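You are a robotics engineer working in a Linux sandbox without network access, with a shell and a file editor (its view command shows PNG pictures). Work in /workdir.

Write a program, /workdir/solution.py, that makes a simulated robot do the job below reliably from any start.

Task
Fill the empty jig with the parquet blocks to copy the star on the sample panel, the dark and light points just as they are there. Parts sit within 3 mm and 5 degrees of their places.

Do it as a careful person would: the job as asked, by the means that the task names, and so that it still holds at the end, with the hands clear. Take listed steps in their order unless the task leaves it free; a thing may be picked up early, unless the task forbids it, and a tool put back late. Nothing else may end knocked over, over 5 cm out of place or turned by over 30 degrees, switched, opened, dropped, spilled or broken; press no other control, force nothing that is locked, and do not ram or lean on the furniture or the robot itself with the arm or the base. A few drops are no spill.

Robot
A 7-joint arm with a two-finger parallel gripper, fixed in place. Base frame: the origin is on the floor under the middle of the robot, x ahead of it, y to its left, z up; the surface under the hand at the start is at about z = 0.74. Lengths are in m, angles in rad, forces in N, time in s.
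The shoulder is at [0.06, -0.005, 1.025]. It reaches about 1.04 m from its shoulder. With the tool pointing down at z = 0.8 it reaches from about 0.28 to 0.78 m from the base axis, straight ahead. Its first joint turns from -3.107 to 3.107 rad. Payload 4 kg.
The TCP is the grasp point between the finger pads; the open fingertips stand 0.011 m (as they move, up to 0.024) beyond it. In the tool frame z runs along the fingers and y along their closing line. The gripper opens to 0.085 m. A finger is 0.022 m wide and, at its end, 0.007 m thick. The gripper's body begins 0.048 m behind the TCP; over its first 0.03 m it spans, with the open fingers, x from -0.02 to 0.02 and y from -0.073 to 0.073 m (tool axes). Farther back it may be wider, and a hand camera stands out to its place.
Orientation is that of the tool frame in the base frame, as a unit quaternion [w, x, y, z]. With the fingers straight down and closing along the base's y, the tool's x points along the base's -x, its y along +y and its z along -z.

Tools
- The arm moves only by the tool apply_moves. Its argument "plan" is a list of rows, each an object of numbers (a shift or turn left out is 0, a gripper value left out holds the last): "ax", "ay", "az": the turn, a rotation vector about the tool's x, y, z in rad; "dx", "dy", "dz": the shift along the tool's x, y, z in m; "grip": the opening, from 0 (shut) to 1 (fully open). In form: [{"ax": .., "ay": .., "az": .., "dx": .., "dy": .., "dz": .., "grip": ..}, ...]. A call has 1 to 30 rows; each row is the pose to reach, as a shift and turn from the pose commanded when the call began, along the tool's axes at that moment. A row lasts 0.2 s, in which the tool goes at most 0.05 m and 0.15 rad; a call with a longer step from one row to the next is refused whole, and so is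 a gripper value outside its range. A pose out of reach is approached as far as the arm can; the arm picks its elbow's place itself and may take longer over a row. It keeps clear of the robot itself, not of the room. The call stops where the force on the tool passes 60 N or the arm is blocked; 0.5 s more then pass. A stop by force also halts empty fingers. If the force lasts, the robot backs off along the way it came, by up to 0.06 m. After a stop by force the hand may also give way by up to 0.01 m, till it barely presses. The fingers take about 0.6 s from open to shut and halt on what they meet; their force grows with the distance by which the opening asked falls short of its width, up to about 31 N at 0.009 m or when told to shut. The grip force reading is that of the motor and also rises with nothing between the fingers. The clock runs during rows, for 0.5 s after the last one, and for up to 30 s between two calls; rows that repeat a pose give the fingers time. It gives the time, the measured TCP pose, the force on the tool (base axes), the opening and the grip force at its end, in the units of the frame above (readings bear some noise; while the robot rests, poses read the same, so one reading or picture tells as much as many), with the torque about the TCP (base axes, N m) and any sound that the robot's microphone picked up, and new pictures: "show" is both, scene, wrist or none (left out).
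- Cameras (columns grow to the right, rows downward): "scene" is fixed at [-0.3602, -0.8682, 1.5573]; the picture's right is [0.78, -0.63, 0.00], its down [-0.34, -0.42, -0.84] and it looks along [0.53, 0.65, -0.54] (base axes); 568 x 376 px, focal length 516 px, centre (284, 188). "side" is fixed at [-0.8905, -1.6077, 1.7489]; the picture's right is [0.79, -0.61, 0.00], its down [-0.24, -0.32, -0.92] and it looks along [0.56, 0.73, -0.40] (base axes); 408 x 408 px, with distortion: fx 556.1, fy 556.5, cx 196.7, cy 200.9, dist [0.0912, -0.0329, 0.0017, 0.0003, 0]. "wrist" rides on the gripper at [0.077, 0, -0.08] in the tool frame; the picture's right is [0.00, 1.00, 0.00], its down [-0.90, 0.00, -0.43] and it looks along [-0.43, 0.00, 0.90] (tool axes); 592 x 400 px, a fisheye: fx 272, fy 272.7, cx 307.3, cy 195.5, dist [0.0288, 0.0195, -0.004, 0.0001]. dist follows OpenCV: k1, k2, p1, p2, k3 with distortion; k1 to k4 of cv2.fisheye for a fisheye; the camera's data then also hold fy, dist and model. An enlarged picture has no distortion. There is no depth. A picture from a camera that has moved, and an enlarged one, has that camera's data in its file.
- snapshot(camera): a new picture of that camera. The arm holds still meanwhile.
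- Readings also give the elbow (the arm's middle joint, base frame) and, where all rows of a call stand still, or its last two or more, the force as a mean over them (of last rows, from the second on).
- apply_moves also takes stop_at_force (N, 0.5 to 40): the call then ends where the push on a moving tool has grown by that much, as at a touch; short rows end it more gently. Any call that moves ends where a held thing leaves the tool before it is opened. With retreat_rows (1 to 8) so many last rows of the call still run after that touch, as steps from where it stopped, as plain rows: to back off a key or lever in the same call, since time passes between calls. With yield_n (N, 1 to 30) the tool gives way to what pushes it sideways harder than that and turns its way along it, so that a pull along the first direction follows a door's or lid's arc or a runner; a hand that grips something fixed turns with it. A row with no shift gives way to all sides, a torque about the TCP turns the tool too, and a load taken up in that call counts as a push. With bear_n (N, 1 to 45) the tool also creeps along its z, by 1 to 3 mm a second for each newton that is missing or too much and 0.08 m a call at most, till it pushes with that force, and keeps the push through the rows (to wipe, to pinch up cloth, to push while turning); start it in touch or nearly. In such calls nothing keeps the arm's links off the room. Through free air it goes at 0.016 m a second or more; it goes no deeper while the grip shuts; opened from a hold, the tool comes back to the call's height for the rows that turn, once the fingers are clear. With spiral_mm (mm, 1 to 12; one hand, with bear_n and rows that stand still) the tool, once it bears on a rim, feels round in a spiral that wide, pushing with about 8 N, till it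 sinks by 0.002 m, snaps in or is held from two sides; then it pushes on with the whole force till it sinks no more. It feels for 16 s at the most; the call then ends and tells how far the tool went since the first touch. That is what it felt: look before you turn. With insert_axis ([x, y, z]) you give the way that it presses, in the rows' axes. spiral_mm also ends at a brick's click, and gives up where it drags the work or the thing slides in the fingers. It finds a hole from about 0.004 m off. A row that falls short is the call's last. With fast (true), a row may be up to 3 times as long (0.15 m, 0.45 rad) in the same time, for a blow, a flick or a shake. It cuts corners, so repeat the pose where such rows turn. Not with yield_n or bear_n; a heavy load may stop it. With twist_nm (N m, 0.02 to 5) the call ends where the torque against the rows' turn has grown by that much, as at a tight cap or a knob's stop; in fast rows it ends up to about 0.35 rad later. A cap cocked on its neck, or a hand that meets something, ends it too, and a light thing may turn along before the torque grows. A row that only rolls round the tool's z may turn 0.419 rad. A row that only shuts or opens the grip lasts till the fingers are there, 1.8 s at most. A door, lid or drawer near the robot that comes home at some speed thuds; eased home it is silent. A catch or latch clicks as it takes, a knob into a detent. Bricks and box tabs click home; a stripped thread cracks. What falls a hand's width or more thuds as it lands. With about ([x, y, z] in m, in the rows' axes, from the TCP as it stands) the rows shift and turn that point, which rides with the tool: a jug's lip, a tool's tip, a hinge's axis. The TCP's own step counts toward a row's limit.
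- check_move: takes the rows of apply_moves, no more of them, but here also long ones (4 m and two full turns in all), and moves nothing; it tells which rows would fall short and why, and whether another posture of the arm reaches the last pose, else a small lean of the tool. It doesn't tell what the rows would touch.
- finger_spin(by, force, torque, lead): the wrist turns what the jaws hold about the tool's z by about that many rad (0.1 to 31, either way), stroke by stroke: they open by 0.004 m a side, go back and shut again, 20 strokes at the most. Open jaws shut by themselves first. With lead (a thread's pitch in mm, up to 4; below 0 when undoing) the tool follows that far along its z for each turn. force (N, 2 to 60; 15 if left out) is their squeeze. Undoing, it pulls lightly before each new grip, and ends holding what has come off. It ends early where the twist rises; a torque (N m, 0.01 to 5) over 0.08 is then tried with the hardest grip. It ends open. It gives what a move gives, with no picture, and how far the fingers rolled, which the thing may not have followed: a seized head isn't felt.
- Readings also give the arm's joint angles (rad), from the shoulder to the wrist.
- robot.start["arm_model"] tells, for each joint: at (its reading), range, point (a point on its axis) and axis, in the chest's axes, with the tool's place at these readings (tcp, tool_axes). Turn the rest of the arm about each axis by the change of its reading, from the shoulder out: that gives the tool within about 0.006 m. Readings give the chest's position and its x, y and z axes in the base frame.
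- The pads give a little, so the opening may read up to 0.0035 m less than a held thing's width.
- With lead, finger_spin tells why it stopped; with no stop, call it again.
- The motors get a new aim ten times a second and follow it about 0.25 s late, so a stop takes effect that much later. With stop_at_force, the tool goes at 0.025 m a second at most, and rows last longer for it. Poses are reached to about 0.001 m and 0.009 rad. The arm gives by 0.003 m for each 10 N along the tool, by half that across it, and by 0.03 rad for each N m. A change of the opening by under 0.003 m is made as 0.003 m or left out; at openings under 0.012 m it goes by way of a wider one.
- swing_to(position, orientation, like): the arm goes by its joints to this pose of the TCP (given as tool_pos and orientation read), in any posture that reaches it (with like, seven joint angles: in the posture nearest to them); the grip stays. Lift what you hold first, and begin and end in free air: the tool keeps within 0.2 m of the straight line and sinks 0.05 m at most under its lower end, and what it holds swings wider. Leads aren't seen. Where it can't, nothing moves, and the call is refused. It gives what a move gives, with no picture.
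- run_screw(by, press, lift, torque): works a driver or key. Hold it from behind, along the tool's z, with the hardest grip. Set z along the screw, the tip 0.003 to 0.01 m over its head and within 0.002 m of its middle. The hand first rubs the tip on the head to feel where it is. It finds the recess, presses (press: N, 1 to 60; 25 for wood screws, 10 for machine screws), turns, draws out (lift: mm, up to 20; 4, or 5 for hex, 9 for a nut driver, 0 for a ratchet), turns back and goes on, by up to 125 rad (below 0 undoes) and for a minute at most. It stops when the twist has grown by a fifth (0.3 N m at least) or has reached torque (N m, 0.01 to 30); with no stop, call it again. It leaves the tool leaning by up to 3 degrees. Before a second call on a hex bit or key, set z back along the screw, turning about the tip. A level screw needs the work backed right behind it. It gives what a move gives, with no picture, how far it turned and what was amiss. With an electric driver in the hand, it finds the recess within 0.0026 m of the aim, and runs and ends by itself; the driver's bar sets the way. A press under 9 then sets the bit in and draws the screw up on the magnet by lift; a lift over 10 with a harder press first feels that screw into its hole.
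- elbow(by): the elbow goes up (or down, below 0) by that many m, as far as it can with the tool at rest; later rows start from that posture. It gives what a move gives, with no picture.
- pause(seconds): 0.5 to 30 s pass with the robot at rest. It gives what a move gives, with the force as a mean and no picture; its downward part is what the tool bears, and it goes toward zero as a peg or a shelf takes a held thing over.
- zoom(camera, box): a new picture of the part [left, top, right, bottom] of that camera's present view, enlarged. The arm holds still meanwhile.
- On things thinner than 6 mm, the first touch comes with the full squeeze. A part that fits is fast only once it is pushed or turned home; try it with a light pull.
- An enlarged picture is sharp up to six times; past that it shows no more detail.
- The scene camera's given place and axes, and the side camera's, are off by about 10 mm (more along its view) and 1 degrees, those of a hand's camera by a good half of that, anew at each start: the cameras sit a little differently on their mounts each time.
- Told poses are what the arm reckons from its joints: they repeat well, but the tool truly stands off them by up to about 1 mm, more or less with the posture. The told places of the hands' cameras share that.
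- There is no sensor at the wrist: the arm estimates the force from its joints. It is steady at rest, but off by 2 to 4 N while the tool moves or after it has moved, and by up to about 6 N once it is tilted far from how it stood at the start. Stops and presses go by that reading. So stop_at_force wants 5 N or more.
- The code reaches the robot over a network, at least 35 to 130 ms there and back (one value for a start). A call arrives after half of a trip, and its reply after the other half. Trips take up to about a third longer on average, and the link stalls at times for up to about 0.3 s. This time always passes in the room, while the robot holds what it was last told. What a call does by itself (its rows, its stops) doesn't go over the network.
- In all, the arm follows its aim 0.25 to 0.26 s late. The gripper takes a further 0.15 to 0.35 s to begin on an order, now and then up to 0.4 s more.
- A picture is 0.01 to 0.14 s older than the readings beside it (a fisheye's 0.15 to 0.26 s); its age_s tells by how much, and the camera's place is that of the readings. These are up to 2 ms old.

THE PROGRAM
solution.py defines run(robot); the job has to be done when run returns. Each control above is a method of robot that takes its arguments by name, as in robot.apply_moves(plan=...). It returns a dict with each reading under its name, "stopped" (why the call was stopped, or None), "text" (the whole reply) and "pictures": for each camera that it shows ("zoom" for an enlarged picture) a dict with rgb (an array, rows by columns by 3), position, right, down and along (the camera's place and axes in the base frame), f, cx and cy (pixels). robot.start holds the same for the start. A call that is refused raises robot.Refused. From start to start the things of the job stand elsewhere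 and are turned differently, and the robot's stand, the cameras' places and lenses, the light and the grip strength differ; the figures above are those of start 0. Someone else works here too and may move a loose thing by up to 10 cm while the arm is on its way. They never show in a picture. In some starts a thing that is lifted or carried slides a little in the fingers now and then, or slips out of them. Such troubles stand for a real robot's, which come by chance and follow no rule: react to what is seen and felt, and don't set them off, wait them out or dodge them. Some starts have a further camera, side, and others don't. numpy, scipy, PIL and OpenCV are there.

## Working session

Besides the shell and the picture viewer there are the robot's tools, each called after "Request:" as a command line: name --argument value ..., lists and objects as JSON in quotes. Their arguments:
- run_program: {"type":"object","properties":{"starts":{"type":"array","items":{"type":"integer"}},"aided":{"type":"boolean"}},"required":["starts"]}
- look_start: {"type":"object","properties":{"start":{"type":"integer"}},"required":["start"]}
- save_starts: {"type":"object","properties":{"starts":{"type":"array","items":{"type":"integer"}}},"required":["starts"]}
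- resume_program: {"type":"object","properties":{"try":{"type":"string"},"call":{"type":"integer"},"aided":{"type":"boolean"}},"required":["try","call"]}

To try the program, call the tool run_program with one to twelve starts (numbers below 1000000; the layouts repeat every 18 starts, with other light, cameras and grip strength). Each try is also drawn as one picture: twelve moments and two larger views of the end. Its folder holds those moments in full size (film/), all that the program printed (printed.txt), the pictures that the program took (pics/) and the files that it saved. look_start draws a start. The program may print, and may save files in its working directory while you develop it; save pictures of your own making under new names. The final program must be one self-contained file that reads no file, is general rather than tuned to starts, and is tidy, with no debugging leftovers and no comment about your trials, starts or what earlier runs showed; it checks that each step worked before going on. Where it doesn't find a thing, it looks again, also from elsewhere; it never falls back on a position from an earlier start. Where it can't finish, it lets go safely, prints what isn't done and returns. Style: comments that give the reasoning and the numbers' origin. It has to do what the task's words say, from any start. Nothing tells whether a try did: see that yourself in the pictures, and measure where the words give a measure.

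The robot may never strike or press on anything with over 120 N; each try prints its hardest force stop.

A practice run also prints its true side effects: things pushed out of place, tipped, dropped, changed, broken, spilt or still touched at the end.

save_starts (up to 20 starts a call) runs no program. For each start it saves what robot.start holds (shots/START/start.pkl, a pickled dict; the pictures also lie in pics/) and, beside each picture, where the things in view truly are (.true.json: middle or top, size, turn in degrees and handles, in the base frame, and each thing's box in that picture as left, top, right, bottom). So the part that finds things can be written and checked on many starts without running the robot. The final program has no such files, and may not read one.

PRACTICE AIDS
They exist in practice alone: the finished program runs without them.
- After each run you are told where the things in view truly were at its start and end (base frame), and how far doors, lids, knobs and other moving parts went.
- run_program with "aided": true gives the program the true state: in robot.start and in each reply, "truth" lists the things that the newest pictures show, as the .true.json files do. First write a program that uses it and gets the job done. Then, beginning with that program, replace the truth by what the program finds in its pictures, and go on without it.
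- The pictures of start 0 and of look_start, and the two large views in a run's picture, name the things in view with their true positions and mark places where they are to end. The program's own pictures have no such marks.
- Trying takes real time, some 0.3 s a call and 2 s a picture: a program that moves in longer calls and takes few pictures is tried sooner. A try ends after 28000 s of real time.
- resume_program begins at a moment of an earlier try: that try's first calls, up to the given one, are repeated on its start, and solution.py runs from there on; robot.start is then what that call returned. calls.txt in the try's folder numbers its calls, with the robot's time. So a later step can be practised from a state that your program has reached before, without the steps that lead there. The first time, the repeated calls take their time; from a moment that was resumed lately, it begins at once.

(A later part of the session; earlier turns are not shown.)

Request:
run_program --starts '[1,2,3,4,5,6,7,9,10,11,12,13]'

```text
start 1: the program ran to its end; ended at 28 s after 21 calls; force stops 0; side effects: none; picture: runs/007_start1/film.png
truly, at the start (base frame, m): walnut diamond middle [-0.002, 0.514, 0.751], turned 149.0 degrees; maple diamond middle [0.215, 0.323, 0.751], turned -32.0 degrees; walnut diamond middle [0.085, 0.391, 0.751], turned -170.0 degrees; maple diamond middle [0.023, 0.638, 0.751], turned -51.0 degrees; walnut diamond middle [0.072, 0.595, 0.751], turned 137.0 degrees; maple diamond middle [0.299, 0.198, 0.751], turned 128.0 degrees; walnut diamond middle [0.435, 0.464, 0.751], turned -143.0 degrees; maple diamond middle [-0.07, 0.741, 0.751], turned -40.0 degrees; oak triangle middle [0.141, 0.68, 0.751], turned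 -145.0 degrees; oak triangle middle [0.417, 0.216, 0.751], turned 18.0 degrees; oak triangle middle [0.056, 0.797, 0.751], turned 40.0 degrees; oak triangle middle [0.407, 0.104, 0.751], turned 76.0 degrees; oak square middle [0.254, 0.821, 0.751], turned 23.0 degrees; oak square middle [0.352, 0.292, 0.751], turned 109.0 degrees; oak square middle [0.137, 0.847, 0.751], turned -95.0 degrees; oak square middle [0.525, 0.325, 0.751], turned -120.0 degrees
truly, at the end (base frame, m): walnut diamond middle [-0.002, 0.514, 0.751], turned 149.0 degrees; maple diamond middle [0.215, 0.323, 0.751], turned -32.0 degrees; walnut diamond middle [0.085, 0.391, 0.751], turned -170.0 degrees; maple diamond middle [0.023, 0.638, 0.751], turned -51.0 degrees; walnut diamond middle [0.072, 0.595, 0.751], turned 137.0 degrees; maple diamond middle [0.299, 0.198, 0.751], turned 128.0 degrees; walnut diamond middle [0.435, 0.464, 0.751], turned -143.0 degrees; maple diamond middle [-0.07, 0.741, 0.751], turned -40.0 degrees; oak triangle middle [0.141, 0.68, 0.751], turned -145.0 degrees; oak triangle middle [0.417, 0.216, 0.751], turned 18.0 degrees; oak triangle middle [0.056, 0.797, 0.751], turned 40.0 degrees; oak triangle middle [0.407, 0.104, 0.751], turned 76.0 degrees; oak square middle [0.254, 0.821, 0.751], turned 23.0 degrees; oak square middle [0.352, 0.292, 0.751], turned 109.0 degrees; oak square middle [0.137, 0.847, 0.751], turned -95.0 degrees; oak square middle [0.525, 0.325, 0.751], turned -120.0 degrees
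start [1.55, 0.148, -0.007, 1.611, 0.002, 1.382, 1.585] [ 0.064  0.371  1.073  3.142  0.    -0.   ]
[1.105, 0.784, -0.206, 1.286, 0.164, 1.091, 2.332]

start 2: the program ran to its end; ended at 30 s after 22 calls; force stops 0; side effects: none; picture: runs/007_start2/film.png
truly, at the start (base frame, m): walnut diamond middle [0.474, 0.395, 0.751], turned -85.0 degrees; maple diamond middle [0.457, -0.02, 0.751], turned 121.0 degrees; walnut diamond middle [0.327, -0.071, 0.751], turned -92.0 degrees; maple diamond middle [0.301, 0.223, 0.751], turned -169.0 degrees; walnut diamond middle [0.32, 0.433, 0.751], turned -108.0 degrees; maple diamond middle [0.42, -0.178, 0.751], turned -98.0 degrees; walnut diamond middle [0.301, 0.014, 0.751], turned -19.0 degrees; maple diamond middle [0.355, 0.508, 0.751], turned -82.0 degrees; oak triangle middle [0.49, 0.316, 0.751], turned -116.0 degrees; oak triangle middle [0.559, -0.194, 0.751], turned 125.0 degrees; oak triangle middle [0.551, 0.488, 0.751], turned 60.0 degrees; oak triangle middle [0.311, -0.276, 0.751], turned 77.0 degrees; oak square middle [0.654, 0.379, 0.751], turned -180.0 degrees; oak square middle [0.661, 0.002, 0.751], turned -102.0 degrees; oak square middle [0.641, 0.482, 0.751], turned -144.0 degrees; oak square middle [0.585, -0.082, 0.751], turned 59.0 degrees
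truly, at the end (base frame, m): walnut diamond middle [0.474, 0.395, 0.751], turned -85.0 degrees; maple diamond middle [0.457, -0.02, 0.751], turned 121.0 degrees; walnut diamond middle [0.327, -0.071, 0.751], turned -92.0 degrees; maple diamond middle [0.301, 0.223, 0.751], turned -169.0 degrees; walnut diamond middle [0.32, 0.433, 0.751], turned -108.0 degrees; maple diamond middle [0.42, -0.178, 0.751], turned -98.0 degrees; walnut diamond middle [0.301, 0.014, 0.751], turned -19.0 degrees; maple diamond middle [0.355, 0.508, 0.751], turned -82.0 degrees; oak triangle middle [0.49, 0.316, 0.751], turned -116.0 degrees; oak triangle middle [0.559, -0.194, 0.751], turned 125.0 degrees; oak triangle middle [0.551, 0.488, 0.751], turned 60.0 degrees; oak triangle middle [0.311, -0.276, 0.751], turned 77.0 degrees; oak square middle [0.654, 0.379, 0.751], turned -180.0 degrees; oak square middle [0.661, 0.002, 0.751], turned -102.0 degrees; oak square middle [0.641, 0.482, 0.751], turned -144.0 degrees; oak square middle [0.585, -0.082, 0.751], turned 59.0 degrees
start [2.059, -0.815, 1.363, 1.602, 0.801, 1.7, 2.485] [ 0.454 -0.068  1.054  3.142  0.    -0.   ]
[2.173, -0.335, 2.119, 1.6, 0.291, 1.37, 3.054] [0.1479, -0.1009, 1.424]
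[2.669, -1.253, 1.466, 1.77, 1.237, 1.606, 1.435]

start 3: the program ran to its end; ended at 27 s after 21 calls; force stops 0; side effects: none; picture: runs/007_start3/film.png
truly, at the start (base frame, m): walnut diamond middle [0.432, 0.323, 0.751], turned -28.0 degrees; maple diamond middle [0.444, 0.054, 0.751], turned 71.0 degrees; walnut diamond middle [0.455, -0.021, 0.751], turned 94.0 degrees; maple diamond middle [0.428, 0.457, 0.751], turned 136.0 degrees; walnut diamond middle [0.453, 0.546, 0.751], turned -99.0 degrees; maple diamond middle [0.483, -0.103, 0.751], turned 93.0 degrees; walnut diamond middle [0.599, -0.113, 0.751], turned 106.0 degrees; maple diamond middle [0.466, 0.658, 0.751], turned -39.0 degrees; oak triangle middle [0.576, 0.607, 0.751], turned 116.0 degrees; oak triangle middle [0.405, 0.182, 0.751], turned 50.0 degrees; oak triangle middle [0.611, 0.53, 0.751], turned 102.0 degrees; oak triangle middle [0.755, -0.048, 0.751], turned -77.0 degrees; oak square middle [0.583, 0.432, 0.751], turned 66.0 degrees; oak square middle [0.566, 0.053, 0.751], turned -176.0 degrees; oak square middle [0.745, 0.563, 0.751], turned 157.0 degrees; oak square middle [0.733, 0.06, 0.751], turned -25.0 degrees
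truly, at the end (base frame, m): walnut diamond middle [0.432, 0.323, 0.751], turned -28.0 degrees; maple diamond middle [0.444, 0.054, 0.751], turned 71.0 degrees; walnut diamond middle [0.455, -0.021, 0.751], turned 94.0 degrees; maple diamond middle [0.428, 0.457, 0.751], turned 136.0 degrees; walnut diamond middle [0.453, 0.546, 0.751], turned -99.0 degrees; maple diamond middle [0.483, -0.103, 0.751], turned 93.0 degrees; walnut diamond middle [0.599, -0.113, 0.751], turned 106.0 degrees; maple diamond middle [0.466, 0.658, 0.751], turned -39.0 degrees; oak triangle middle [0.576, 0.607, 0.751], turned 116.0 degrees; oak triangle middle [0.405, 0.182, 0.751], turned 50.0 degrees; oak triangle middle [0.611, 0.53, 0.751], turned 102.0 degrees; oak triangle middle [0.755, -0.048, 0.751], turned -77.0 degrees; oak square middle [0.583, 0.432, 0.751], turned 66.0 degrees; oak square middle [0.566, 0.053, 0.751], turned -176.0 degrees; oak square middle [0.745, 0.563, 0.751], turned 157.0 degrees; oak square middle [0.733, 0.06, 0.751], turned -25.0 degrees
start [0.274, 0.471, -0.408, 1.227, 0.18, 1.482, 2.482] [0.486 0.242 1.064 3.14  0.    0.004]
[0.185, 0.874, -0.532, 1.196, 0.429, 1.178, 2.166]

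start 4: the program ran to its end; ended at 26 s after 21 calls; force stops 0; side effects: none; picture: runs/007_start4/film.png
truly, at the start (base frame, m): walnut diamond middle [0.617, 0.435, 0.751], turned -67.0 degrees; maple diamond middle [0.346, -0.148, 0.751], turned 108.0 degrees; walnut diamond middle [0.649, -0.144, 0.751], turned 173.0 degrees; maple diamond middle [0.477, 0.405, 0.751], turned -67.0 degrees; walnut diamond middle [0.293, 0.255, 0.751], turned -179.0 degrees; maple diamond middle [0.303, 0.129, 0.751], turned 167.0 degrees; walnut diamond middle [0.481, -0.114, 0.751], turned -101.0 degrees; maple diamond middle [0.432, 0.494, 0.751], turned 105.0 degrees; oak triangle middle [0.316, 0.564, 0.751], turned 169.0 degrees; oak triangle middle [0.445, -0.034, 0.751], turned -45.0 degrees; oak triangle middle [0.607, 0.554, 0.751], turned -175.0 degrees; oak triangle middle [0.638, 0.038, 0.751], turned -2.0 degrees; oak square middle [0.59, 0.34, 0.751], turned -25.0 degrees; oak square middle [0.353, 0.02, 0.751], turned -112.0 degrees; oak square middle [0.716, 0.508, 0.751], turned 157.0 degrees; oak square middle [0.558, 0.045, 0.751], turned 61.0 degrees
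truly, at the end (base frame, m): walnut diamond middle [0.617, 0.435, 0.751], turned -67.0 degrees; maple diamond middle [0.346, -0.148, 0.751], turned 108.0 degrees; walnut diamond middle [0.649, -0.144, 0.751], turned 173.0 degrees; maple diamond middle [0.477, 0.405, 0.751], turned -67.0 degrees; walnut diamond middle [0.293, 0.255, 0.751], turned -179.0 degrees; maple diamond middle [0.303, 0.129, 0.751], turned 167.0 degrees; walnut diamond middle [0.481, -0.114, 0.751], turned -101.0 degrees; maple diamond middle [0.432, 0.494, 0.751], turned 105.0 degrees; oak triangle middle [0.316, 0.564, 0.751], turned 169.0 degrees; oak triangle middle [0.445, -0.034, 0.751], turned -45.0 degrees; oak triangle middle [0.607, 0.554, 0.751], turned -175.0 degrees; oak triangle middle [0.638, 0.038, 0.751], turned -2.0 degrees; oak square middle [0.59, 0.34, 0.751], turned -25.0 degrees; oak square middle [0.353, 0.02, 0.751], turned -112.0 degrees; oak square middle [0.716, 0.508, 0.751], turned 157.0 degrees; oak square middle [0.558, 0.045, 0.751], turned 61.0 degrees
start [-0.595, 0.433, -1.124, 1.569, 0.394, 1.389, 2.576] [ 0.455  0.067  1.046  3.14   0.    -0.   ]
[-0.211, 0.911, -1.159, 1.637, 0.888, 1.21, 1.717]

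start 5: the program ran to its end; ended at 28 s after 21 calls; force stops 0; side effects: none; picture: runs/007_start5/film.png
truly, at the start (base frame, m): walnut diamond middle [0.407, 0.277, 0.751], turned 14.0 degrees; maple diamond middle [0.457, 0.042, 0.751], turned -88.0 degrees; walnut diamond middle [0.402, 0.132, 0.751], turned -171.0 degrees; maple diamond middle [0.432, 0.468, 0.751], turned -81.0 degrees; walnut diamond middle [0.707, 0.373, 0.751], turned -104.0 degrees; maple diamond middle [0.435, -0.089, 0.751], turned -24.0 degrees; walnut diamond middle [0.514, -0.214, 0.751], turned 23.0 degrees; maple diamond middle [0.481, 0.553, 0.751], turned -117.0 degrees; oak triangle middle [0.572, 0.516, 0.751], turned -179.0 degrees; oak triangle middle [0.355, 0.004, 0.751], turned -6.0 degrees; oak triangle middle [0.6, 0.601, 0.751], turned -69.0 degrees; oak triangle middle [0.527, -0.081, 0.751], turned 149.0 degrees; oak square middle [0.699, 0.574, 0.751], turned 69.0 degrees; oak square middle [0.636, -0.034, 0.751], turned 22.0 degrees; oak square middle [0.698, 0.466, 0.751], turned 154.0 degrees; oak square middle [0.733, -0.064, 0.751], turned 3.0 degrees
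truly, at the end (base frame, m): walnut diamond middle [0.407, 0.277, 0.751], turned 14.0 degrees; maple diamond middle [0.457, 0.042, 0.751], turned -88.0 degrees; walnut diamond middle [0.402, 0.132, 0.751], turned -171.0 degrees; maple diamond middle [0.432, 0.468, 0.751], turned -81.0 degrees; walnut diamond middle [0.707, 0.373, 0.751], turned -104.0 degrees; maple diamond middle [0.435, -0.089, 0.751], turned -24.0 degrees; walnut diamond middle [0.514, -0.214, 0.751], turned 23.0 degrees; maple diamond middle [0.481, 0.553, 0.751], turned -117.0 degrees; oak triangle middle [0.572, 0.516, 0.751], turned -179.0 degrees; oak triangle middle [0.355, 0.004, 0.751], turned -6.0 degrees; oak triangle middle [0.6, 0.601, 0.751], turned -69.0 degrees; oak triangle middle [0.527, -0.081, 0.751], turned 149.0 degrees; oak square middle [0.699, 0.574, 0.751], turned 69.0 degrees; oak square middle [0.636, -0.034, 0.751], turned 22.0 degrees; oak square middle [0.698, 0.466, 0.751], turned 154.0 degrees; oak square middle [0.733, -0.064, 0.751], turned 3.0 degrees
start [0.016, 0.494, 0.691, 1.368, -0.312, 1.389, -2.47] [ 0.509 -0.191  1.025 -3.144  0.    -0.   ]
[0.696, 0.826, 0.557, 1.278, -0.431, 1.155, -2.145]

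start 6: the program ran to its end; ended at 26 s after 21 calls; force stops 0; side effects: none; picture: runs/007_start6/film.png
truly, at the start (base frame, m): walnut diamond middle [0.576, 0.002, 0.751], turned -82.0 degrees; maple diamond middle [0.441, -0.059, 0.751], turned -15.0 degrees; walnut diamond middle [0.316, -0.2, 0.751], turned -177.0 degrees; maple diamond middle [0.753, -0.126, 0.751], turned 135.0 degrees; walnut diamond middle [0.663, 0.053, 0.751], turned -131.0 degrees; maple diamond middle [0.239, -0.312, 0.751], turned 4.0 degrees; walnut diamond middle [0.455, -0.332, 0.751], turned 42.0 degrees; maple diamond middle [0.778, 0.09, 0.751], turned -157.0 degrees; oak triangle middle [0.81, -0.218, 0.751], turned -19.0 degrees; oak triangle middle [0.371, -0.485, 0.751], turned -137.0 degrees; oak triangle middle [0.76, -0.023, 0.751], turned 118.0 degrees; oak triangle middle [0.262, -0.456, 0.751], turned -96.0 degrees; oak square middle [0.926, -0.069, 0.751], turned 110.0 degrees; oak square middle [0.393, -0.251, 0.751], turned 50.0 degrees; oak square middle [0.873, -0.141, 0.751], turned -57.0 degrees; oak square middle [0.573, -0.507, 0.751], turned -44.0 degrees
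truly, at the end (base frame, m): walnut diamond middle [0.576, 0.002, 0.751], turned -82.0 degrees; maple diamond middle [0.441, -0.059, 0.751], turned -15.0 degrees; walnut diamond middle [0.316, -0.2, 0.751], turned -177.0 degrees; maple diamond middle [0.753, -0.126, 0.751], turned 135.0 degrees; walnut diamond middle [0.663, 0.053, 0.751], turned -131.0 degrees; maple diamond middle [0.239, -0.312, 0.751], turned 4.0 degrees; walnut diamond middle [0.455, -0.332, 0.751], turned 42.0 degrees; maple diamond middle [0.778, 0.09, 0.751], turned -157.0 degrees; oak triangle middle [0.81, -0.218, 0.751], turned -19.0 degrees; oak triangle middle [0.371, -0.485, 0.751], turned -137.0 degrees; oak triangle middle [0.76, -0.023, 0.751], turned 118.0 degrees; oak triangle middle [0.262, -0.456, 0.751], turned -96.0 degrees; oak square middle [0.926, -0.069, 0.751], turned 110.0 degrees; oak square middle [0.393, -0.251, 0.751], turned 50.0 degrees; oak square middle [0.873, -0.141, 0.751], turned -57.0 degrees; oak square middle [0.573, -0.507, 0.751], turned -44.0 degrees
start [0.312, 0.508, 0.78, 1.405, -0.356, 1.37, -2.669] [ 5.380e-01 -7.700e-02  1.016e+00 -3.142e+00  0.000e+00 -2.000e-03]
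[0.131, 0.852, 0.845, 1.382, -0.646, 1.196, -1.977]

start 7: the program ran to its end; ended at 29 s after 21 calls; force stops 0; side effects: none; picture: runs/007_start7/film.png
truly, at the start (base frame, m): walnut diamond middle [0.123, 0.549, 0.751], turned -8.0 degrees; maple diamond middle [0.479, 0.32, 0.751], turned 148.0 degrees; walnut diamond middle [0.393, 0.198, 0.751], turned -24.0 degrees; maple diamond middle [0.153, 0.714, 0.751], turned -59.0 degrees; walnut diamond middle [0.153, 0.832, 0.751], turned 121.0 degrees; maple diamond middle [0.535, 0.217, 0.751], turned -41.0 degrees; walnut diamond middle [0.467, 0.13, 0.751], turned -127.0 degrees; maple diamond middle [0.034, 0.663, 0.751], turned 90.0 degrees; oak triangle middle [-0.05, 0.583, 0.751], turned 11.0 degrees; oak triangle middle [0.272, 0.305, 0.751], turned -107.0 degrees; oak triangle middle [0.189, 0.391, 0.751], turned 159.0 degrees; oak triangle middle [0.599, 0.479, 0.751], turned 128.0 degrees; oak square middle [0.282, 0.657, 0.751], turned -147.0 degrees; oak square middle [0.543, 0.388, 0.751], turned 57.0 degrees; oak square middle [0.245, 0.805, 0.751], turned 98.0 degrees; oak square middle [0.629, 0.344, 0.751], turned -35.0 degrees
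truly, at the end (base frame, m): walnut diamond middle [0.123, 0.549, 0.751], turned -8.0 degrees; maple diamond middle [0.479, 0.32, 0.751], turned 148.0 degrees; walnut diamond middle [0.393, 0.198, 0.751], turned -24.0 degrees; maple diamond middle [0.153, 0.714, 0.751], turned -59.0 degrees; walnut diamond middle [0.153, 0.832, 0.751], turned 121.0 degrees; maple diamond middle [0.535, 0.217, 0.751], turned -41.0 degrees; walnut diamond middle [0.467, 0.13, 0.751], turned -127.0 degrees; maple diamond middle [0.034, 0.663, 0.751], turned 90.0 degrees; oak triangle middle [-0.05, 0.583, 0.751], turned 11.0 degrees; oak triangle middle [0.272, 0.305, 0.751], turned -107.0 degrees; oak triangle middle [0.189, 0.391, 0.751], turned 159.0 degrees; oak triangle middle [0.599, 0.479, 0.751], turned 128.0 degrees; oak square middle [0.282, 0.657, 0.751], turned -147.0 degrees; oak square middle [0.543, 0.388, 0.751], turned 57.0 degrees; oak square middle [0.245, 0.805, 0.751], turned 98.0 degrees; oak square middle [0.629, 0.344, 0.751], turned -35.0 degrees
start [0.258, 0.265, -0.454, 1.443, 0.115, 1.459, 2.431] [3.970e-01 2.310e-01 1.088e+00 3.142e+00 0.000e+00 2.000e-03]
[0.658, 0.897, -0.735, 1.264, 0.593, 1.197, 2.051]

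start 9: the program ran to its end; ended at 27 s after 21 calls; force stops 0; side effects: none; picture: runs/007_start9/film.png
truly, at the start (base frame, m): walnut diamond middle [0.42, 0.07, 0.751], turned 137.0 degrees; maple diamond middle [0.585, 0.074, 0.751], turned -1.0 degrees; walnut diamond middle [0.625, -0.051, 0.751], turned 138.0 degrees; maple diamond middle [0.266, 0.351, 0.751], turned -117.0 degrees; walnut diamond middle [0.095, 0.395, 0.751], turned 52.0 degrees; maple diamond middle [0.476, 0.021, 0.751], turned -41.0 degrees; walnut diamond middle [0.627, -0.168, 0.751], turned 41.0 degrees; maple diamond middle [0.186, 0.445, 0.751], turned -49.0 degrees; oak triangle middle [0.456, 0.449, 0.751], turned 56.0 degrees; oak triangle middle [0.684, 0.241, 0.751], turned -132.0 degrees; oak triangle middle [0.336, 0.476, 0.751], turned -159.0 degrees; oak triangle middle [0.767, 0.027, 0.751], turned 113.0 degrees; oak square middle [0.328, 0.64, 0.751], turned -168.0 degrees; oak square middle [0.755, 0.33, 0.751], turned 141.0 degrees; oak square middle [0.22, 0.543, 0.751], turned 130.0 degrees; oak square middle [0.799, 0.203, 0.751], turned -120.0 degrees
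truly, at the end (base frame, m): walnut diamond middle [0.42, 0.07, 0.751], turned 137.0 degrees; maple diamond middle [0.585, 0.074, 0.751], turned -1.0 degrees; walnut diamond middle [0.625, -0.051, 0.751], turned 138.0 degrees; maple diamond middle [0.266, 0.351, 0.751], turned -117.0 degrees; walnut diamond middle [0.095, 0.395, 0.751], turned 52.0 degrees; maple diamond middle [0.476, 0.021, 0.751], turned -41.0 degrees; walnut diamond middle [0.627, -0.168, 0.751], turned 41.0 degrees; maple diamond middle [0.186, 0.445, 0.751], turned -49.0 degrees; oak triangle middle [0.456, 0.449, 0.751], turned 56.0 degrees; oak triangle middle [0.684, 0.241, 0.751], turned -132.0 degrees; oak triangle middle [0.336, 0.476, 0.751], turned -159.0 degrees; oak triangle middle [0.767, 0.027, 0.751], turned 113.0 degrees; oak square middle [0.328, 0.64, 0.751], turned -168.0 degrees; oak square middle [0.755, 0.33, 0.751], turned 141.0 degrees; oak square middle [0.22, 0.543, 0.751], turned 130.0 degrees; oak square middle [0.799, 0.203, 0.751], turned -120.0 degrees
start [1.049, 0.209, -0.01, 1.677, 0.003, 1.255, 2.082] [ 0.249  0.337  1.029  3.142  0.    -0.   ]
[0.454, 0.648, -0.122, 1.548, 0.091, 0.953, 2.381]

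start 10: the program ran to its end; ended at 28 s after 21 calls; force stops 0; side effects: none; picture: runs/007_start10/film.png
truly, at the start (base frame, m): walnut diamond middle [0.15, 0.527, 0.751], turned 108.0 degrees; maple diamond middle [0.263, 0.214, 0.751], turned 4.0 degrees; walnut diamond middle [0.371, 0.15, 0.751], turned 139.0 degrees; maple diamond middle [0.069, 0.459, 0.751], turned -113.0 degrees; walnut diamond middle [0.157, 0.339, 0.751], turned 60.0 degrees; maple diamond middle [0.501, 0.118, 0.751], turned 100.0 degrees; walnut diamond middle [0.415, 0.045, 0.751], turned 58.0 degrees; maple diamond middle [-0.026, 0.56, 0.751], turned 113.0 degrees; oak triangle middle [0.313, 0.69, 0.751], turned 117.0 degrees; oak triangle middle [0.486, 0.294, 0.751], turned 85.0 degrees; oak triangle middle [0.11, 0.633, 0.751], turned 153.0 degrees; oak triangle middle [0.606, 0.334, 0.751], turned 129.0 degrees; oak square middle [0.172, 0.745, 0.751], turned 76.0 degrees; oak square middle [0.561, 0.42, 0.751], turned -43.0 degrees; oak square middle [0.217, 0.626, 0.751], turned -106.0 degrees; oak square middle [0.726, 0.291, 0.751], turned 93.0 degrees
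truly, at the end (base frame, m): walnut diamond middle [0.15, 0.527, 0.751], turned 108.0 degrees; maple diamond middle [0.263, 0.214, 0.751], turned 4.0 degrees; walnut diamond middle [0.371, 0.15, 0.751], turned 139.0 degrees; maple diamond middle [0.069, 0.459, 0.751], turned -113.0 degrees; walnut diamond middle [0.157, 0.339, 0.751], turned 60.0 degrees; maple diamond middle [0.501, 0.118, 0.751], turned 100.0 degrees; walnut diamond middle [0.415, 0.045, 0.751], turned 58.0 degrees; maple diamond middle [-0.026, 0.56, 0.751], turned 113.0 degrees; oak triangle middle [0.313, 0.69, 0.751], turned 117.0 degrees; oak triangle middle [0.486, 0.294, 0.751], turned 85.0 degrees; oak triangle middle [0.11, 0.633, 0.751], turned 153.0 degrees; oak triangle middle [0.606, 0.334, 0.751], turned 129.0 degrees; oak square middle [0.172, 0.745, 0.751], turned 76.0 degrees; oak square middle [0.561, 0.42, 0.751], turned -43.0 degrees; oak square middle [0.217, 0.626, 0.751], turned -106.0 degrees; oak square middle [0.726, 0.291, 0.751], turned 93.0 degrees
start [0.712, 0.435, -0.002, 1.375, 0.0, 1.332, 2.428] [ 0.424  0.317  1.022  3.142  0.    -0.   ]
[0.702, 0.696, -0.407, 1.513, 0.302, 0.995, 2.21]

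start 11: the program ran to its end; ended at 28 s after 21 calls; force stops 0; side effects: none; picture: runs/007_start11/film.png
truly, at the start (base frame, m): walnut diamond middle [0.245, 0.542, 0.751], turned -47.0 degrees; maple diamond middle [0.336, 0.183, 0.751], turned 112.0 degrees; walnut diamond middle [0.586, 0.105, 0.751], turned 145.0 degrees; maple diamond middle [0.43, 0.087, 0.751], turned -111.0 degrees; walnut diamond middle [0.296, 0.429, 0.751], turned 123.0 degrees; maple diamond middle [0.644, 0.202, 0.751], turned 71.0 degrees; walnut diamond middle [0.757, 0.175, 0.751], turned 131.0 degrees; maple diamond middle [0.152, 0.319, 0.751], turned 69.0 degrees; oak triangle middle [0.354, 0.37, 0.751], turned 165.0 degrees; oak triangle middle [0.703, 0.11, 0.751], turned -136.0 degrees; oak triangle middle [0.124, 0.44, 0.751], turned 79.0 degrees; oak triangle middle [0.626, -0.011, 0.751], turned -127.0 degrees; oak square middle [0.399, 0.491, 0.751], turned 0.0 degrees; oak square middle [0.522, 0.016, 0.751], turned -50.0 degrees; oak square middle [0.293, 0.281, 0.751], turned 77.0 degrees; oak square middle [0.724, 0.268, 0.751], turned -123.0 degrees
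truly, at the end (base frame, m): walnut diamond middle [0.245, 0.542, 0.751], turned -47.0 degrees; maple diamond middle [0.336, 0.183, 0.751], turned 112.0 degrees; walnut diamond middle [0.586, 0.105, 0.751], turned 145.0 degrees; maple diamond middle [0.43, 0.087, 0.751], turned -111.0 degrees; walnut diamond middle [0.296, 0.429, 0.751], turned 123.0 degrees; maple diamond middle [0.644, 0.202, 0.751], turned 71.0 degrees; walnut diamond middle [0.757, 0.175, 0.751], turned 131.0 degrees; maple diamond middle [0.152, 0.319, 0.751], turned 69.0 degrees; oak triangle middle [0.354, 0.37, 0.751], turned 165.0 degrees; oak triangle middle [0.703, 0.11, 0.751], turned -136.0 degrees; oak triangle middle [0.124, 0.44, 0.751], turned 79.0 degrees; oak triangle middle [0.626, -0.011, 0.751], turned -127.0 degrees; oak square middle [0.399, 0.491, 0.751], turned 0.0 degrees; oak square middle [0.522, 0.016, 0.751], turned -50.0 degrees; oak square middle [0.293, 0.281, 0.751], turned 77.0 degrees; oak square middle [0.724, 0.268, 0.751], turned -123.0 degrees
start [0.974, 0.255, -0.052, 1.602, 0.014, 1.285, 2.112] [ 0.273  0.346  1.034  3.142  0.    -0.   ]
[0.421, 0.653, -0.183, 1.548, 0.138, 0.956, 2.339]

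start 12: the program ran to its end; ended at 28 s after 21 calls; force stops 0; side effects: none; picture: runs/007_start12/film.png
truly, at the start (base frame, m): walnut diamond middle [0.66, 0.539, 0.751], turned -60.0 degrees; maple diamond middle [0.565, 0.016, 0.751], turned 123.0 degrees; walnut diamond middle [0.353, 0.133, 0.751], turned 178.0 degrees; maple diamond middle [0.389, 0.449, 0.751], turned 174.0 degrees; walnut diamond middle [0.387, 0.566, 0.751], turned -178.0 degrees; maple diamond middle [0.475, -0.188, 0.751], turned 76.0 degrees; walnut diamond middle [0.632, -0.149, 0.751], turned -18.0 degrees; maple diamond middle [0.512, 0.602, 0.751], turned -112.0 degrees; oak triangle middle [0.633, 0.319, 0.751], turned 6.0 degrees; oak triangle middle [0.534, -0.08, 0.751], turned 100.0 degrees; oak triangle middle [0.354, 0.247, 0.751], turned -143.0 degrees; oak triangle middle [0.797, 0.077, 0.751], turned -149.0 degrees; oak square middle [0.534, 0.389, 0.751], turned 169.0 degrees; oak square middle [0.68, 0.087, 0.751], turned -73.0 degrees; oak square middle [0.488, 0.496, 0.751], turned 78.0 degrees; oak square middle [0.391, -0.096, 0.751], turned 146.0 degrees
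truly, at the end (base frame, m): walnut diamond middle [0.66, 0.539, 0.751], turned -60.0 degrees; maple diamond middle [0.565, 0.016, 0.751], turned 123.0 degrees; walnut diamond middle [0.353, 0.133, 0.751], turned 178.0 degrees; maple diamond middle [0.389, 0.449, 0.751], turned 174.0 degrees; walnut diamond middle [0.387, 0.566, 0.751], turned -178.0 degrees; maple diamond middle [0.475, -0.188, 0.751], turned 76.0 degrees; walnut diamond middle [0.632, -0.149, 0.751], turned -18.0 degrees; maple diamond middle [0.512, 0.602, 0.751], turned -112.0 degrees; oak triangle middle [0.633, 0.319, 0.751], turned 6.0 degrees; oak triangle middle [0.534, -0.08, 0.751], turned 100.0 degrees; oak triangle middle [0.354, 0.247, 0.751], turned -143.0 degrees; oak triangle middle [0.797, 0.077, 0.751], turned -149.0 degrees; oak square middle [0.534, 0.389, 0.751], turned 169.0 degrees; oak square middle [0.68, 0.087, 0.751], turned -73.0 degrees; oak square middle [0.488, 0.496, 0.751], turned 78.0 degrees; oak square middle [0.391, -0.096, 0.751], turned 146.0 degrees
start [-0.552, 0.55, -1.129, 1.436, 0.496, 1.463, 2.569] [ 0.498  0.054  1.046  3.14   0.    -0.   ]
[-0.168, 0.946, -1.086, 1.475, 0.855, 1.243, 1.808]

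start 13: the program ran to its end; ended at 27 s after 21 calls; force stops 0; side effects: none; picture: runs/007_start13/film.png
truly, at the start (base frame, m): walnut diamond middle [0.174, 0.55, 0.751], turned -41.0 degrees; maple diamond middle [0.482, 0.053, 0.751], turned 8.0 degrees; walnut diamond middle [0.353, 0.182, 0.751], turned 103.0 degrees; maple diamond middle [0.061, 0.53, 0.751], turned 135.0 degrees; walnut diamond middle [0.113, 0.414, 0.751], turned 19.0 degrees; maple diamond middle [0.502, 0.195, 0.751], turned 117.0 degrees; walnut diamond middle [0.566, 0.124, 0.751], turned 167.0 degrees; maple diamond middle [-0.004, 0.704, 0.751], turned 70.0 degrees; oak triangle middle [0.138, 0.806, 0.751], turned 0.0 degrees; oak triangle middle [0.509, 0.309, 0.751], turned -51.0 degrees; oak triangle middle [0.118, 0.668, 0.751], turned 37.0 degrees; oak triangle middle [0.627, 0.416, 0.751], turned 65.0 degrees; oak square middle [0.255, 0.637, 0.751], turned 26.0 degrees; oak square middle [0.249, 0.254, 0.751], turned 57.0 degrees; oak square middle [0.19, 0.722, 0.751], turned 175.0 degrees; oak square middle [0.338, 0.293, 0.751], turned 95.0 degrees
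truly, at the end (base frame, m): walnut diamond middle [0.174, 0.55, 0.751], turned -41.0 degrees; maple diamond middle [0.482, 0.053, 0.751], turned 8.0 degrees; walnut diamond middle [0.353, 0.182, 0.751], turned 103.0 degrees; maple diamond middle [0.061, 0.53, 0.751], turned 135.0 degrees; walnut diamond middle [0.113, 0.414, 0.751], turned 19.0 degrees; maple diamond middle [0.502, 0.195, 0.751], turned 117.0 degrees; walnut diamond middle [0.566, 0.124, 0.751], turned 167.0 degrees; maple diamond middle [-0.004, 0.704, 0.751], turned 70.0 degrees; oak triangle middle [0.138, 0.806, 0.751], turned 0.0 degrees; oak triangle middle [0.509, 0.309, 0.751], turned -51.0 degrees; oak triangle middle [0.118, 0.668, 0.751], turned 37.0 degrees; oak triangle middle [0.627, 0.416, 0.751], turned 65.0 degrees; oak square middle [0.255, 0.637, 0.751], turned 26.0 degrees; oak square middle [0.249, 0.254, 0.751], turned 57.0 degrees; oak square middle [0.19, 0.722, 0.751], turned 175.0 degrees; oak square middle [0.338, 0.293, 0.751], turned 95.0 degrees
start [1.215, 0.307, -0.007, 1.461, 0.002, 1.372, 1.92] [ 0.209  0.409  1.055  3.142  0.    -0.   ]
[0.845, 0.693, -0.314, 1.494, 0.237, 0.988, 2.26]
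```

Request:
run_program --starts '[14,15,16,17,18]'

```text
start 14: the program ran to its end; ended at 29 s after 21 calls; force stops 0; side effects: none; picture: runs/008_start14/film.png
truly, at the start (base frame, m): walnut diamond middle [0.618, 0.336, 0.751], turned 151.0 degrees; maple diamond middle [0.595, 0.0, 0.751], turned -101.0 degrees; walnut diamond middle [0.47, -0.016, 0.751], turned -100.0 degrees; maple diamond middle [0.462, 0.208, 0.751], turned -137.0 degrees; walnut diamond middle [0.725, 0.453, 0.751], turned -165.0 degrees; maple diamond middle [0.508, -0.134, 0.751], turned -75.0 degrees; walnut diamond middle [0.514, -0.238, 0.751], turned -93.0 degrees; maple diamond middle [0.473, 0.416, 0.751], turned 73.0 degrees; oak triangle middle [0.465, 0.064, 0.751], turned -42.0 degrees; oak triangle middle [0.618, -0.123, 0.751], turned -12.0 degrees; oak triangle middle [0.533, 0.539, 0.751], turned -14.0 degrees; oak triangle middle [0.684, -0.231, 0.751], turned -41.0 degrees; oak square middle [0.856, 0.33, 0.751], turned -23.0 degrees; oak square middle [0.807, -0.123, 0.751], turned -153.0 degrees; oak square middle [0.611, 0.437, 0.751], turned -31.0 degrees; oak square middle [0.708, -0.083, 0.751], turned 97.0 degrees
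truly, at the end (base frame, m): walnut diamond middle [0.618, 0.336, 0.751], turned 151.0 degrees; maple diamond middle [0.595, 0.0, 0.751], turned -101.0 degrees; walnut diamond middle [0.47, -0.016, 0.751], turned -100.0 degrees; maple diamond middle [0.462, 0.208, 0.751], turned -137.0 degrees; walnut diamond middle [0.725, 0.453, 0.751], turned -165.0 degrees; maple diamond middle [0.508, -0.134, 0.751], turned -75.0 degrees; walnut diamond middle [0.514, -0.238, 0.751], turned -93.0 degrees; maple diamond middle [0.473, 0.416, 0.751], turned 73.0 degrees; oak triangle middle [0.465, 0.064, 0.751], turned -42.0 degrees; oak triangle middle [0.618, -0.123, 0.751], turned -12.0 degrees; oak triangle middle [0.533, 0.539, 0.751], turned -14.0 degrees; oak triangle middle [0.684, -0.231, 0.751], turned -41.0 degrees; oak square middle [0.856, 0.33, 0.751], turned -23.0 degrees; oak square middle [0.807, -0.123, 0.751], turned -153.0 degrees; oak square middle [0.611, 0.437, 0.751], turned -31.0 degrees; oak square middle [0.708, -0.083, 0.751], turned 97.0 degrees
start [-0.419, 0.463, 0.426, 1.262, -0.187, 1.456, -2.316] [ 0.448 -0.308  1.054 -3.142  0.    -0.   ]
[0.436, 0.857, 0.288, 1.129, -0.234, 1.187, -2.295]

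start 15: the program ran to its end; ended at 27 s after 21 calls; force stops 0; side effects: none; picture: runs/008_start15/film.png
truly, at the start (base frame, m): walnut diamond middle [0.362, 0.417, 0.751], turned -6.0 degrees; maple diamond middle [0.295, 0.059, 0.751], turned 86.0 degrees; walnut diamond middle [0.349, -0.149, 0.751], turned -54.0 degrees; maple diamond middle [0.32, 0.237, 0.751], turned -156.0 degrees; walnut diamond middle [0.564, 0.507, 0.751], turned -2.0 degrees; maple diamond middle [0.438, -0.128, 0.751], turned -3.0 degrees; walnut diamond middle [0.38, -0.274, 0.751], turned 112.0 degrees; maple diamond middle [0.371, 0.542, 0.751], turned -88.0 degrees; oak triangle middle [0.66, 0.364, 0.751], turned 140.0 degrees; oak triangle middle [0.433, 0.009, 0.751], turned 50.0 degrees; oak triangle middle [0.455, 0.381, 0.751], turned -31.0 degrees; oak triangle middle [0.537, -0.214, 0.751], turned 128.0 degrees; oak square middle [0.538, 0.352, 0.751], turned 177.0 degrees; oak square middle [0.572, -0.053, 0.751], turned -112.0 degrees; oak square middle [0.64, 0.484, 0.751], turned -143.0 degrees; oak square middle [0.668, -0.088, 0.751], turned 75.0 degrees
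truly, at the end (base frame, m): walnut diamond middle [0.362, 0.417, 0.751], turned -6.0 degrees; maple diamond middle [0.295, 0.059, 0.751], turned 86.0 degrees; walnut diamond middle [0.349, -0.149, 0.751], turned -54.0 degrees; maple diamond middle [0.32, 0.237, 0.751], turned -156.0 degrees; walnut diamond middle [0.564, 0.507, 0.751], turned -2.0 degrees; maple diamond middle [0.438, -0.128, 0.751], turned -3.0 degrees; walnut diamond middle [0.38, -0.274, 0.751], turned 112.0 degrees; maple diamond middle [0.371, 0.542, 0.751], turned -88.0 degrees; oak triangle middle [0.66, 0.364, 0.751], turned 140.0 degrees; oak triangle middle [0.433, 0.009, 0.751], turned 50.0 degrees; oak triangle middle [0.455, 0.381, 0.751], turned -31.0 degrees; oak triangle middle [0.537, -0.214, 0.751], turned 128.0 degrees; oak square middle [0.538, 0.352, 0.751], turned 177.0 degrees; oak square middle [0.572, -0.053, 0.751], turned -112.0 degrees; oak square middle [0.64, 0.484, 0.751], turned -143.0 degrees; oak square middle [0.668, -0.088, 0.751], turned 75.0 degrees
start [1.138, 0.326, 0.007, 1.581, -0.002, 1.236, 2.012] [ 2.420e-01  3.910e-01  1.010e+00  3.142e+00  0.000e+00 -2.000e-03]
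[0.169, 0.52, -0.134, 1.794, 0.087, 0.836, 2.382]

start 16: the program ran to its end; ended at 27 s after 21 calls; force stops 0; side effects: none; picture: runs/008_start16/film.png
truly, at the start (base frame, m): walnut diamond middle [0.418, 0.415, 0.751], turned -87.0 degrees; maple diamond middle [0.636, 0.206, 0.751], turned 15.0 degrees; walnut diamond middle [0.332, 0.243, 0.751], turned -50.0 degrees; maple diamond middle [0.385, 0.489, 0.751], turned -93.0 degrees; walnut diamond middle [0.367, 0.552, 0.751], turned -99.0 degrees; maple diamond middle [0.588, 0.08, 0.751], turned 86.0 degrees; walnut diamond middle [0.371, 0.12, 0.751], turned 63.0 degrees; maple diamond middle [0.343, 0.642, 0.751], turned -149.0 degrees; oak triangle middle [0.365, 0.341, 0.751], turned 4.0 degrees; oak triangle middle [0.581, -0.006, 0.751], turned 162.0 degrees; oak triangle middle [0.756, 0.419, 0.751], turned -129.0 degrees; oak triangle middle [0.445, -0.1, 0.751], turned -66.0 degrees; oak square middle [0.533, 0.44, 0.751], turned 83.0 degrees; oak square middle [0.721, 0.027, 0.751], turned -163.0 degrees; oak square middle [0.575, 0.594, 0.751], turned 145.0 degrees; oak square middle [0.398, -0.004, 0.751], turned -173.0 degrees
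truly, at the end (base frame, m): walnut diamond middle [0.418, 0.415, 0.751], turned -87.0 degrees; maple diamond middle [0.636, 0.206, 0.751], turned 15.0 degrees; walnut diamond middle [0.332, 0.243, 0.751], turned -50.0 degrees; maple diamond middle [0.385, 0.489, 0.751], turned -93.0 degrees; walnut diamond middle [0.367, 0.552, 0.751], turned -99.0 degrees; maple diamond middle [0.588, 0.08, 0.751], turned 86.0 degrees; walnut diamond middle [0.371, 0.12, 0.751], turned 63.0 degrees; maple diamond middle [0.343, 0.642, 0.751], turned -149.0 degrees; oak triangle middle [0.365, 0.341, 0.751], turned 4.0 degrees; oak triangle middle [0.581, -0.006, 0.751], turned 162.0 degrees; oak triangle middle [0.756, 0.419, 0.751], turned -129.0 degrees; oak triangle middle [0.445, -0.1, 0.751], turned -66.0 degrees; oak square middle [0.533, 0.44, 0.751], turned 83.0 degrees; oak square middle [0.721, 0.027, 0.751], turned -163.0 degrees; oak square middle [0.575, 0.594, 0.751], turned 145.0 degrees; oak square middle [0.398, -0.004, 0.751], turned -173.0 degrees
start [0.642, 0.454, -0.042, 1.26, 0.019, 1.431, 2.457] [ 4.480e-01  3.070e-01  1.049e+00  3.140e+00 -2.000e-03  2.000e-03]
[0.379, 0.742, -0.176, 1.365, 0.134, 1.047, 2.353]

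start 17: the program ran to its end; ended at 27 s after 21 calls; force stops 0; side effects: none; picture: runs/008_start17/film.png
truly, at the start (base frame, m): walnut diamond middle [0.271, 0.226, 0.751], turned -111.0 degrees; maple diamond middle [0.381, 0.127, 0.751], turned -141.0 degrees; walnut diamond middle [0.579, 0.116, 0.751], turned 54.0 degrees; maple diamond middle [0.45, 0.651, 0.751], turned -76.0 degrees; walnut diamond middle [0.17, 0.38, 0.751], turned 148.0 degrees; maple diamond middle [0.616, -0.052, 0.751], turned -70.0 degrees; walnut diamond middle [0.811, 0.132, 0.751], turned 100.0 degrees; maple diamond middle [0.229, 0.505, 0.751], turned 124.0 degrees; oak triangle middle [0.309, 0.333, 0.751], turned 102.0 degrees; oak triangle middle [0.475, 0.057, 0.751], turned -151.0 degrees; oak triangle middle [0.279, 0.437, 0.751], turned -49.0 degrees; oak triangle middle [0.729, -0.083, 0.751], turned 154.0 degrees; oak square middle [0.545, 0.547, 0.751], turned -15.0 degrees; oak square middle [0.683, 0.06, 0.751], turned -18.0 degrees; oak square middle [0.438, 0.477, 0.751], turned 61.0 degrees; oak square middle [0.658, 0.151, 0.751], turned 133.0 degrees
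truly, at the end (base frame, m): walnut diamond middle [0.271, 0.226, 0.751], turned -111.0 degrees; maple diamond middle [0.381, 0.127, 0.751], turned -141.0 degrees; walnut diamond middle [0.579, 0.116, 0.751], turned 54.0 degrees; maple diamond middle [0.45, 0.651, 0.751], turned -76.0 degrees; walnut diamond middle [0.17, 0.38, 0.751], turned 148.0 degrees; maple diamond middle [0.616, -0.052, 0.751], turned -70.0 degrees; walnut diamond middle [0.811, 0.132, 0.751], turned 100.0 degrees; maple diamond middle [0.229, 0.505, 0.751], turned 124.0 degrees; oak triangle middle [0.309, 0.333, 0.751], turned 102.0 degrees; oak triangle middle [0.475, 0.057, 0.751], turned -151.0 degrees; oak triangle middle [0.279, 0.437, 0.751], turned -49.0 degrees; oak triangle middle [0.729, -0.083, 0.751], turned 154.0 degrees; oak square middle [0.545, 0.547, 0.751], turned -15.0 degrees; oak square middle [0.683, 0.06, 0.751], turned -18.0 degrees; oak square middle [0.438, 0.477, 0.751], turned 61.0 degrees; oak square middle [0.658, 0.151, 0.751], turned 133.0 degrees
start [0.929, 0.281, -0.028, 1.522, 0.009, 1.339, 2.183] [ 0.304  0.344  1.048  3.142  0.    -0.   ]
[0.407, 0.648, -0.175, 1.553, 0.129, 0.951, 2.347]

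start 18: the program ran to its end; ended at 27 s after 21 calls; force stops 0; side effects: none; picture: runs/008_start18/film.png
truly, at the start (base frame, m): walnut diamond middle [0.446, 0.192, 0.751], turned 77.0 degrees; maple diamond middle [0.449, -0.183, 0.751], turned -165.0 degrees; walnut diamond middle [0.413, -0.415, 0.751], turned -118.0 degrees; maple diamond middle [0.326, 0.269, 0.751], turned -74.0 degrees; walnut diamond middle [0.306, -0.013, 0.751], turned -153.0 degrees; maple diamond middle [0.336, -0.217, 0.751], turned -96.0 degrees; walnut diamond middle [0.302, -0.412, 0.751], turned 7.0 degrees; maple diamond middle [0.455, 0.367, 0.751], turned 92.0 degrees; oak triangle middle [0.559, 0.138, 0.751], turned 43.0 degrees; oak triangle middle [0.632, -0.158, 0.751], turned 169.0 degrees; oak triangle middle [0.68, 0.203, 0.751], turned -126.0 degrees; oak triangle middle [0.517, -0.342, 0.751], turned -179.0 degrees; oak square middle [0.694, 0.317, 0.751], turned -23.0 degrees; oak square middle [0.549, -0.157, 0.751], turned 41.0 degrees; oak square middle [0.593, 0.352, 0.751], turned -149.0 degrees; oak square middle [0.727, -0.18, 0.751], turned 142.0 degrees
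truly, at the end (base frame, m): walnut diamond middle [0.446, 0.192, 0.751], turned 77.0 degrees; maple diamond middle [0.449, -0.183, 0.751], turned -165.0 degrees; walnut diamond middle [0.413, -0.415, 0.751], turned -118.0 degrees; maple diamond middle [0.326, 0.269, 0.751], turned -74.0 degrees; walnut diamond middle [0.306, -0.013, 0.751], turned -153.0 degrees; maple diamond middle [0.336, -0.217, 0.751], turned -96.0 degrees; walnut diamond middle [0.302, -0.412, 0.751], turned 7.0 degrees; maple diamond middle [0.455, 0.367, 0.751], turned 92.0 degrees; oak triangle middle [0.559, 0.138, 0.751], turned 43.0 degrees; oak triangle middle [0.632, -0.158, 0.751], turned 169.0 degrees; oak triangle middle [0.68, 0.203, 0.751], turned -126.0 degrees; oak triangle middle [0.517, -0.342, 0.751], turned -179.0 degrees; oak square middle [0.694, 0.317, 0.751], turned -23.0 degrees; oak square middle [0.549, -0.157, 0.751], turned 41.0 degrees; oak square middle [0.593, 0.352, 0.751], turned -149.0 degrees; oak square middle [0.727, -0.18, 0.751], turned 142.0 degrees
start [0.321, 0.483, -0.394, 1.304, 0.183, 1.389, 2.435] [ 0.477  0.261  1.033  3.142  0.    -0.   ]
[-0.539, 0.623, -0.735, 1.81, 0.515, 0.911, 1.984]
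```

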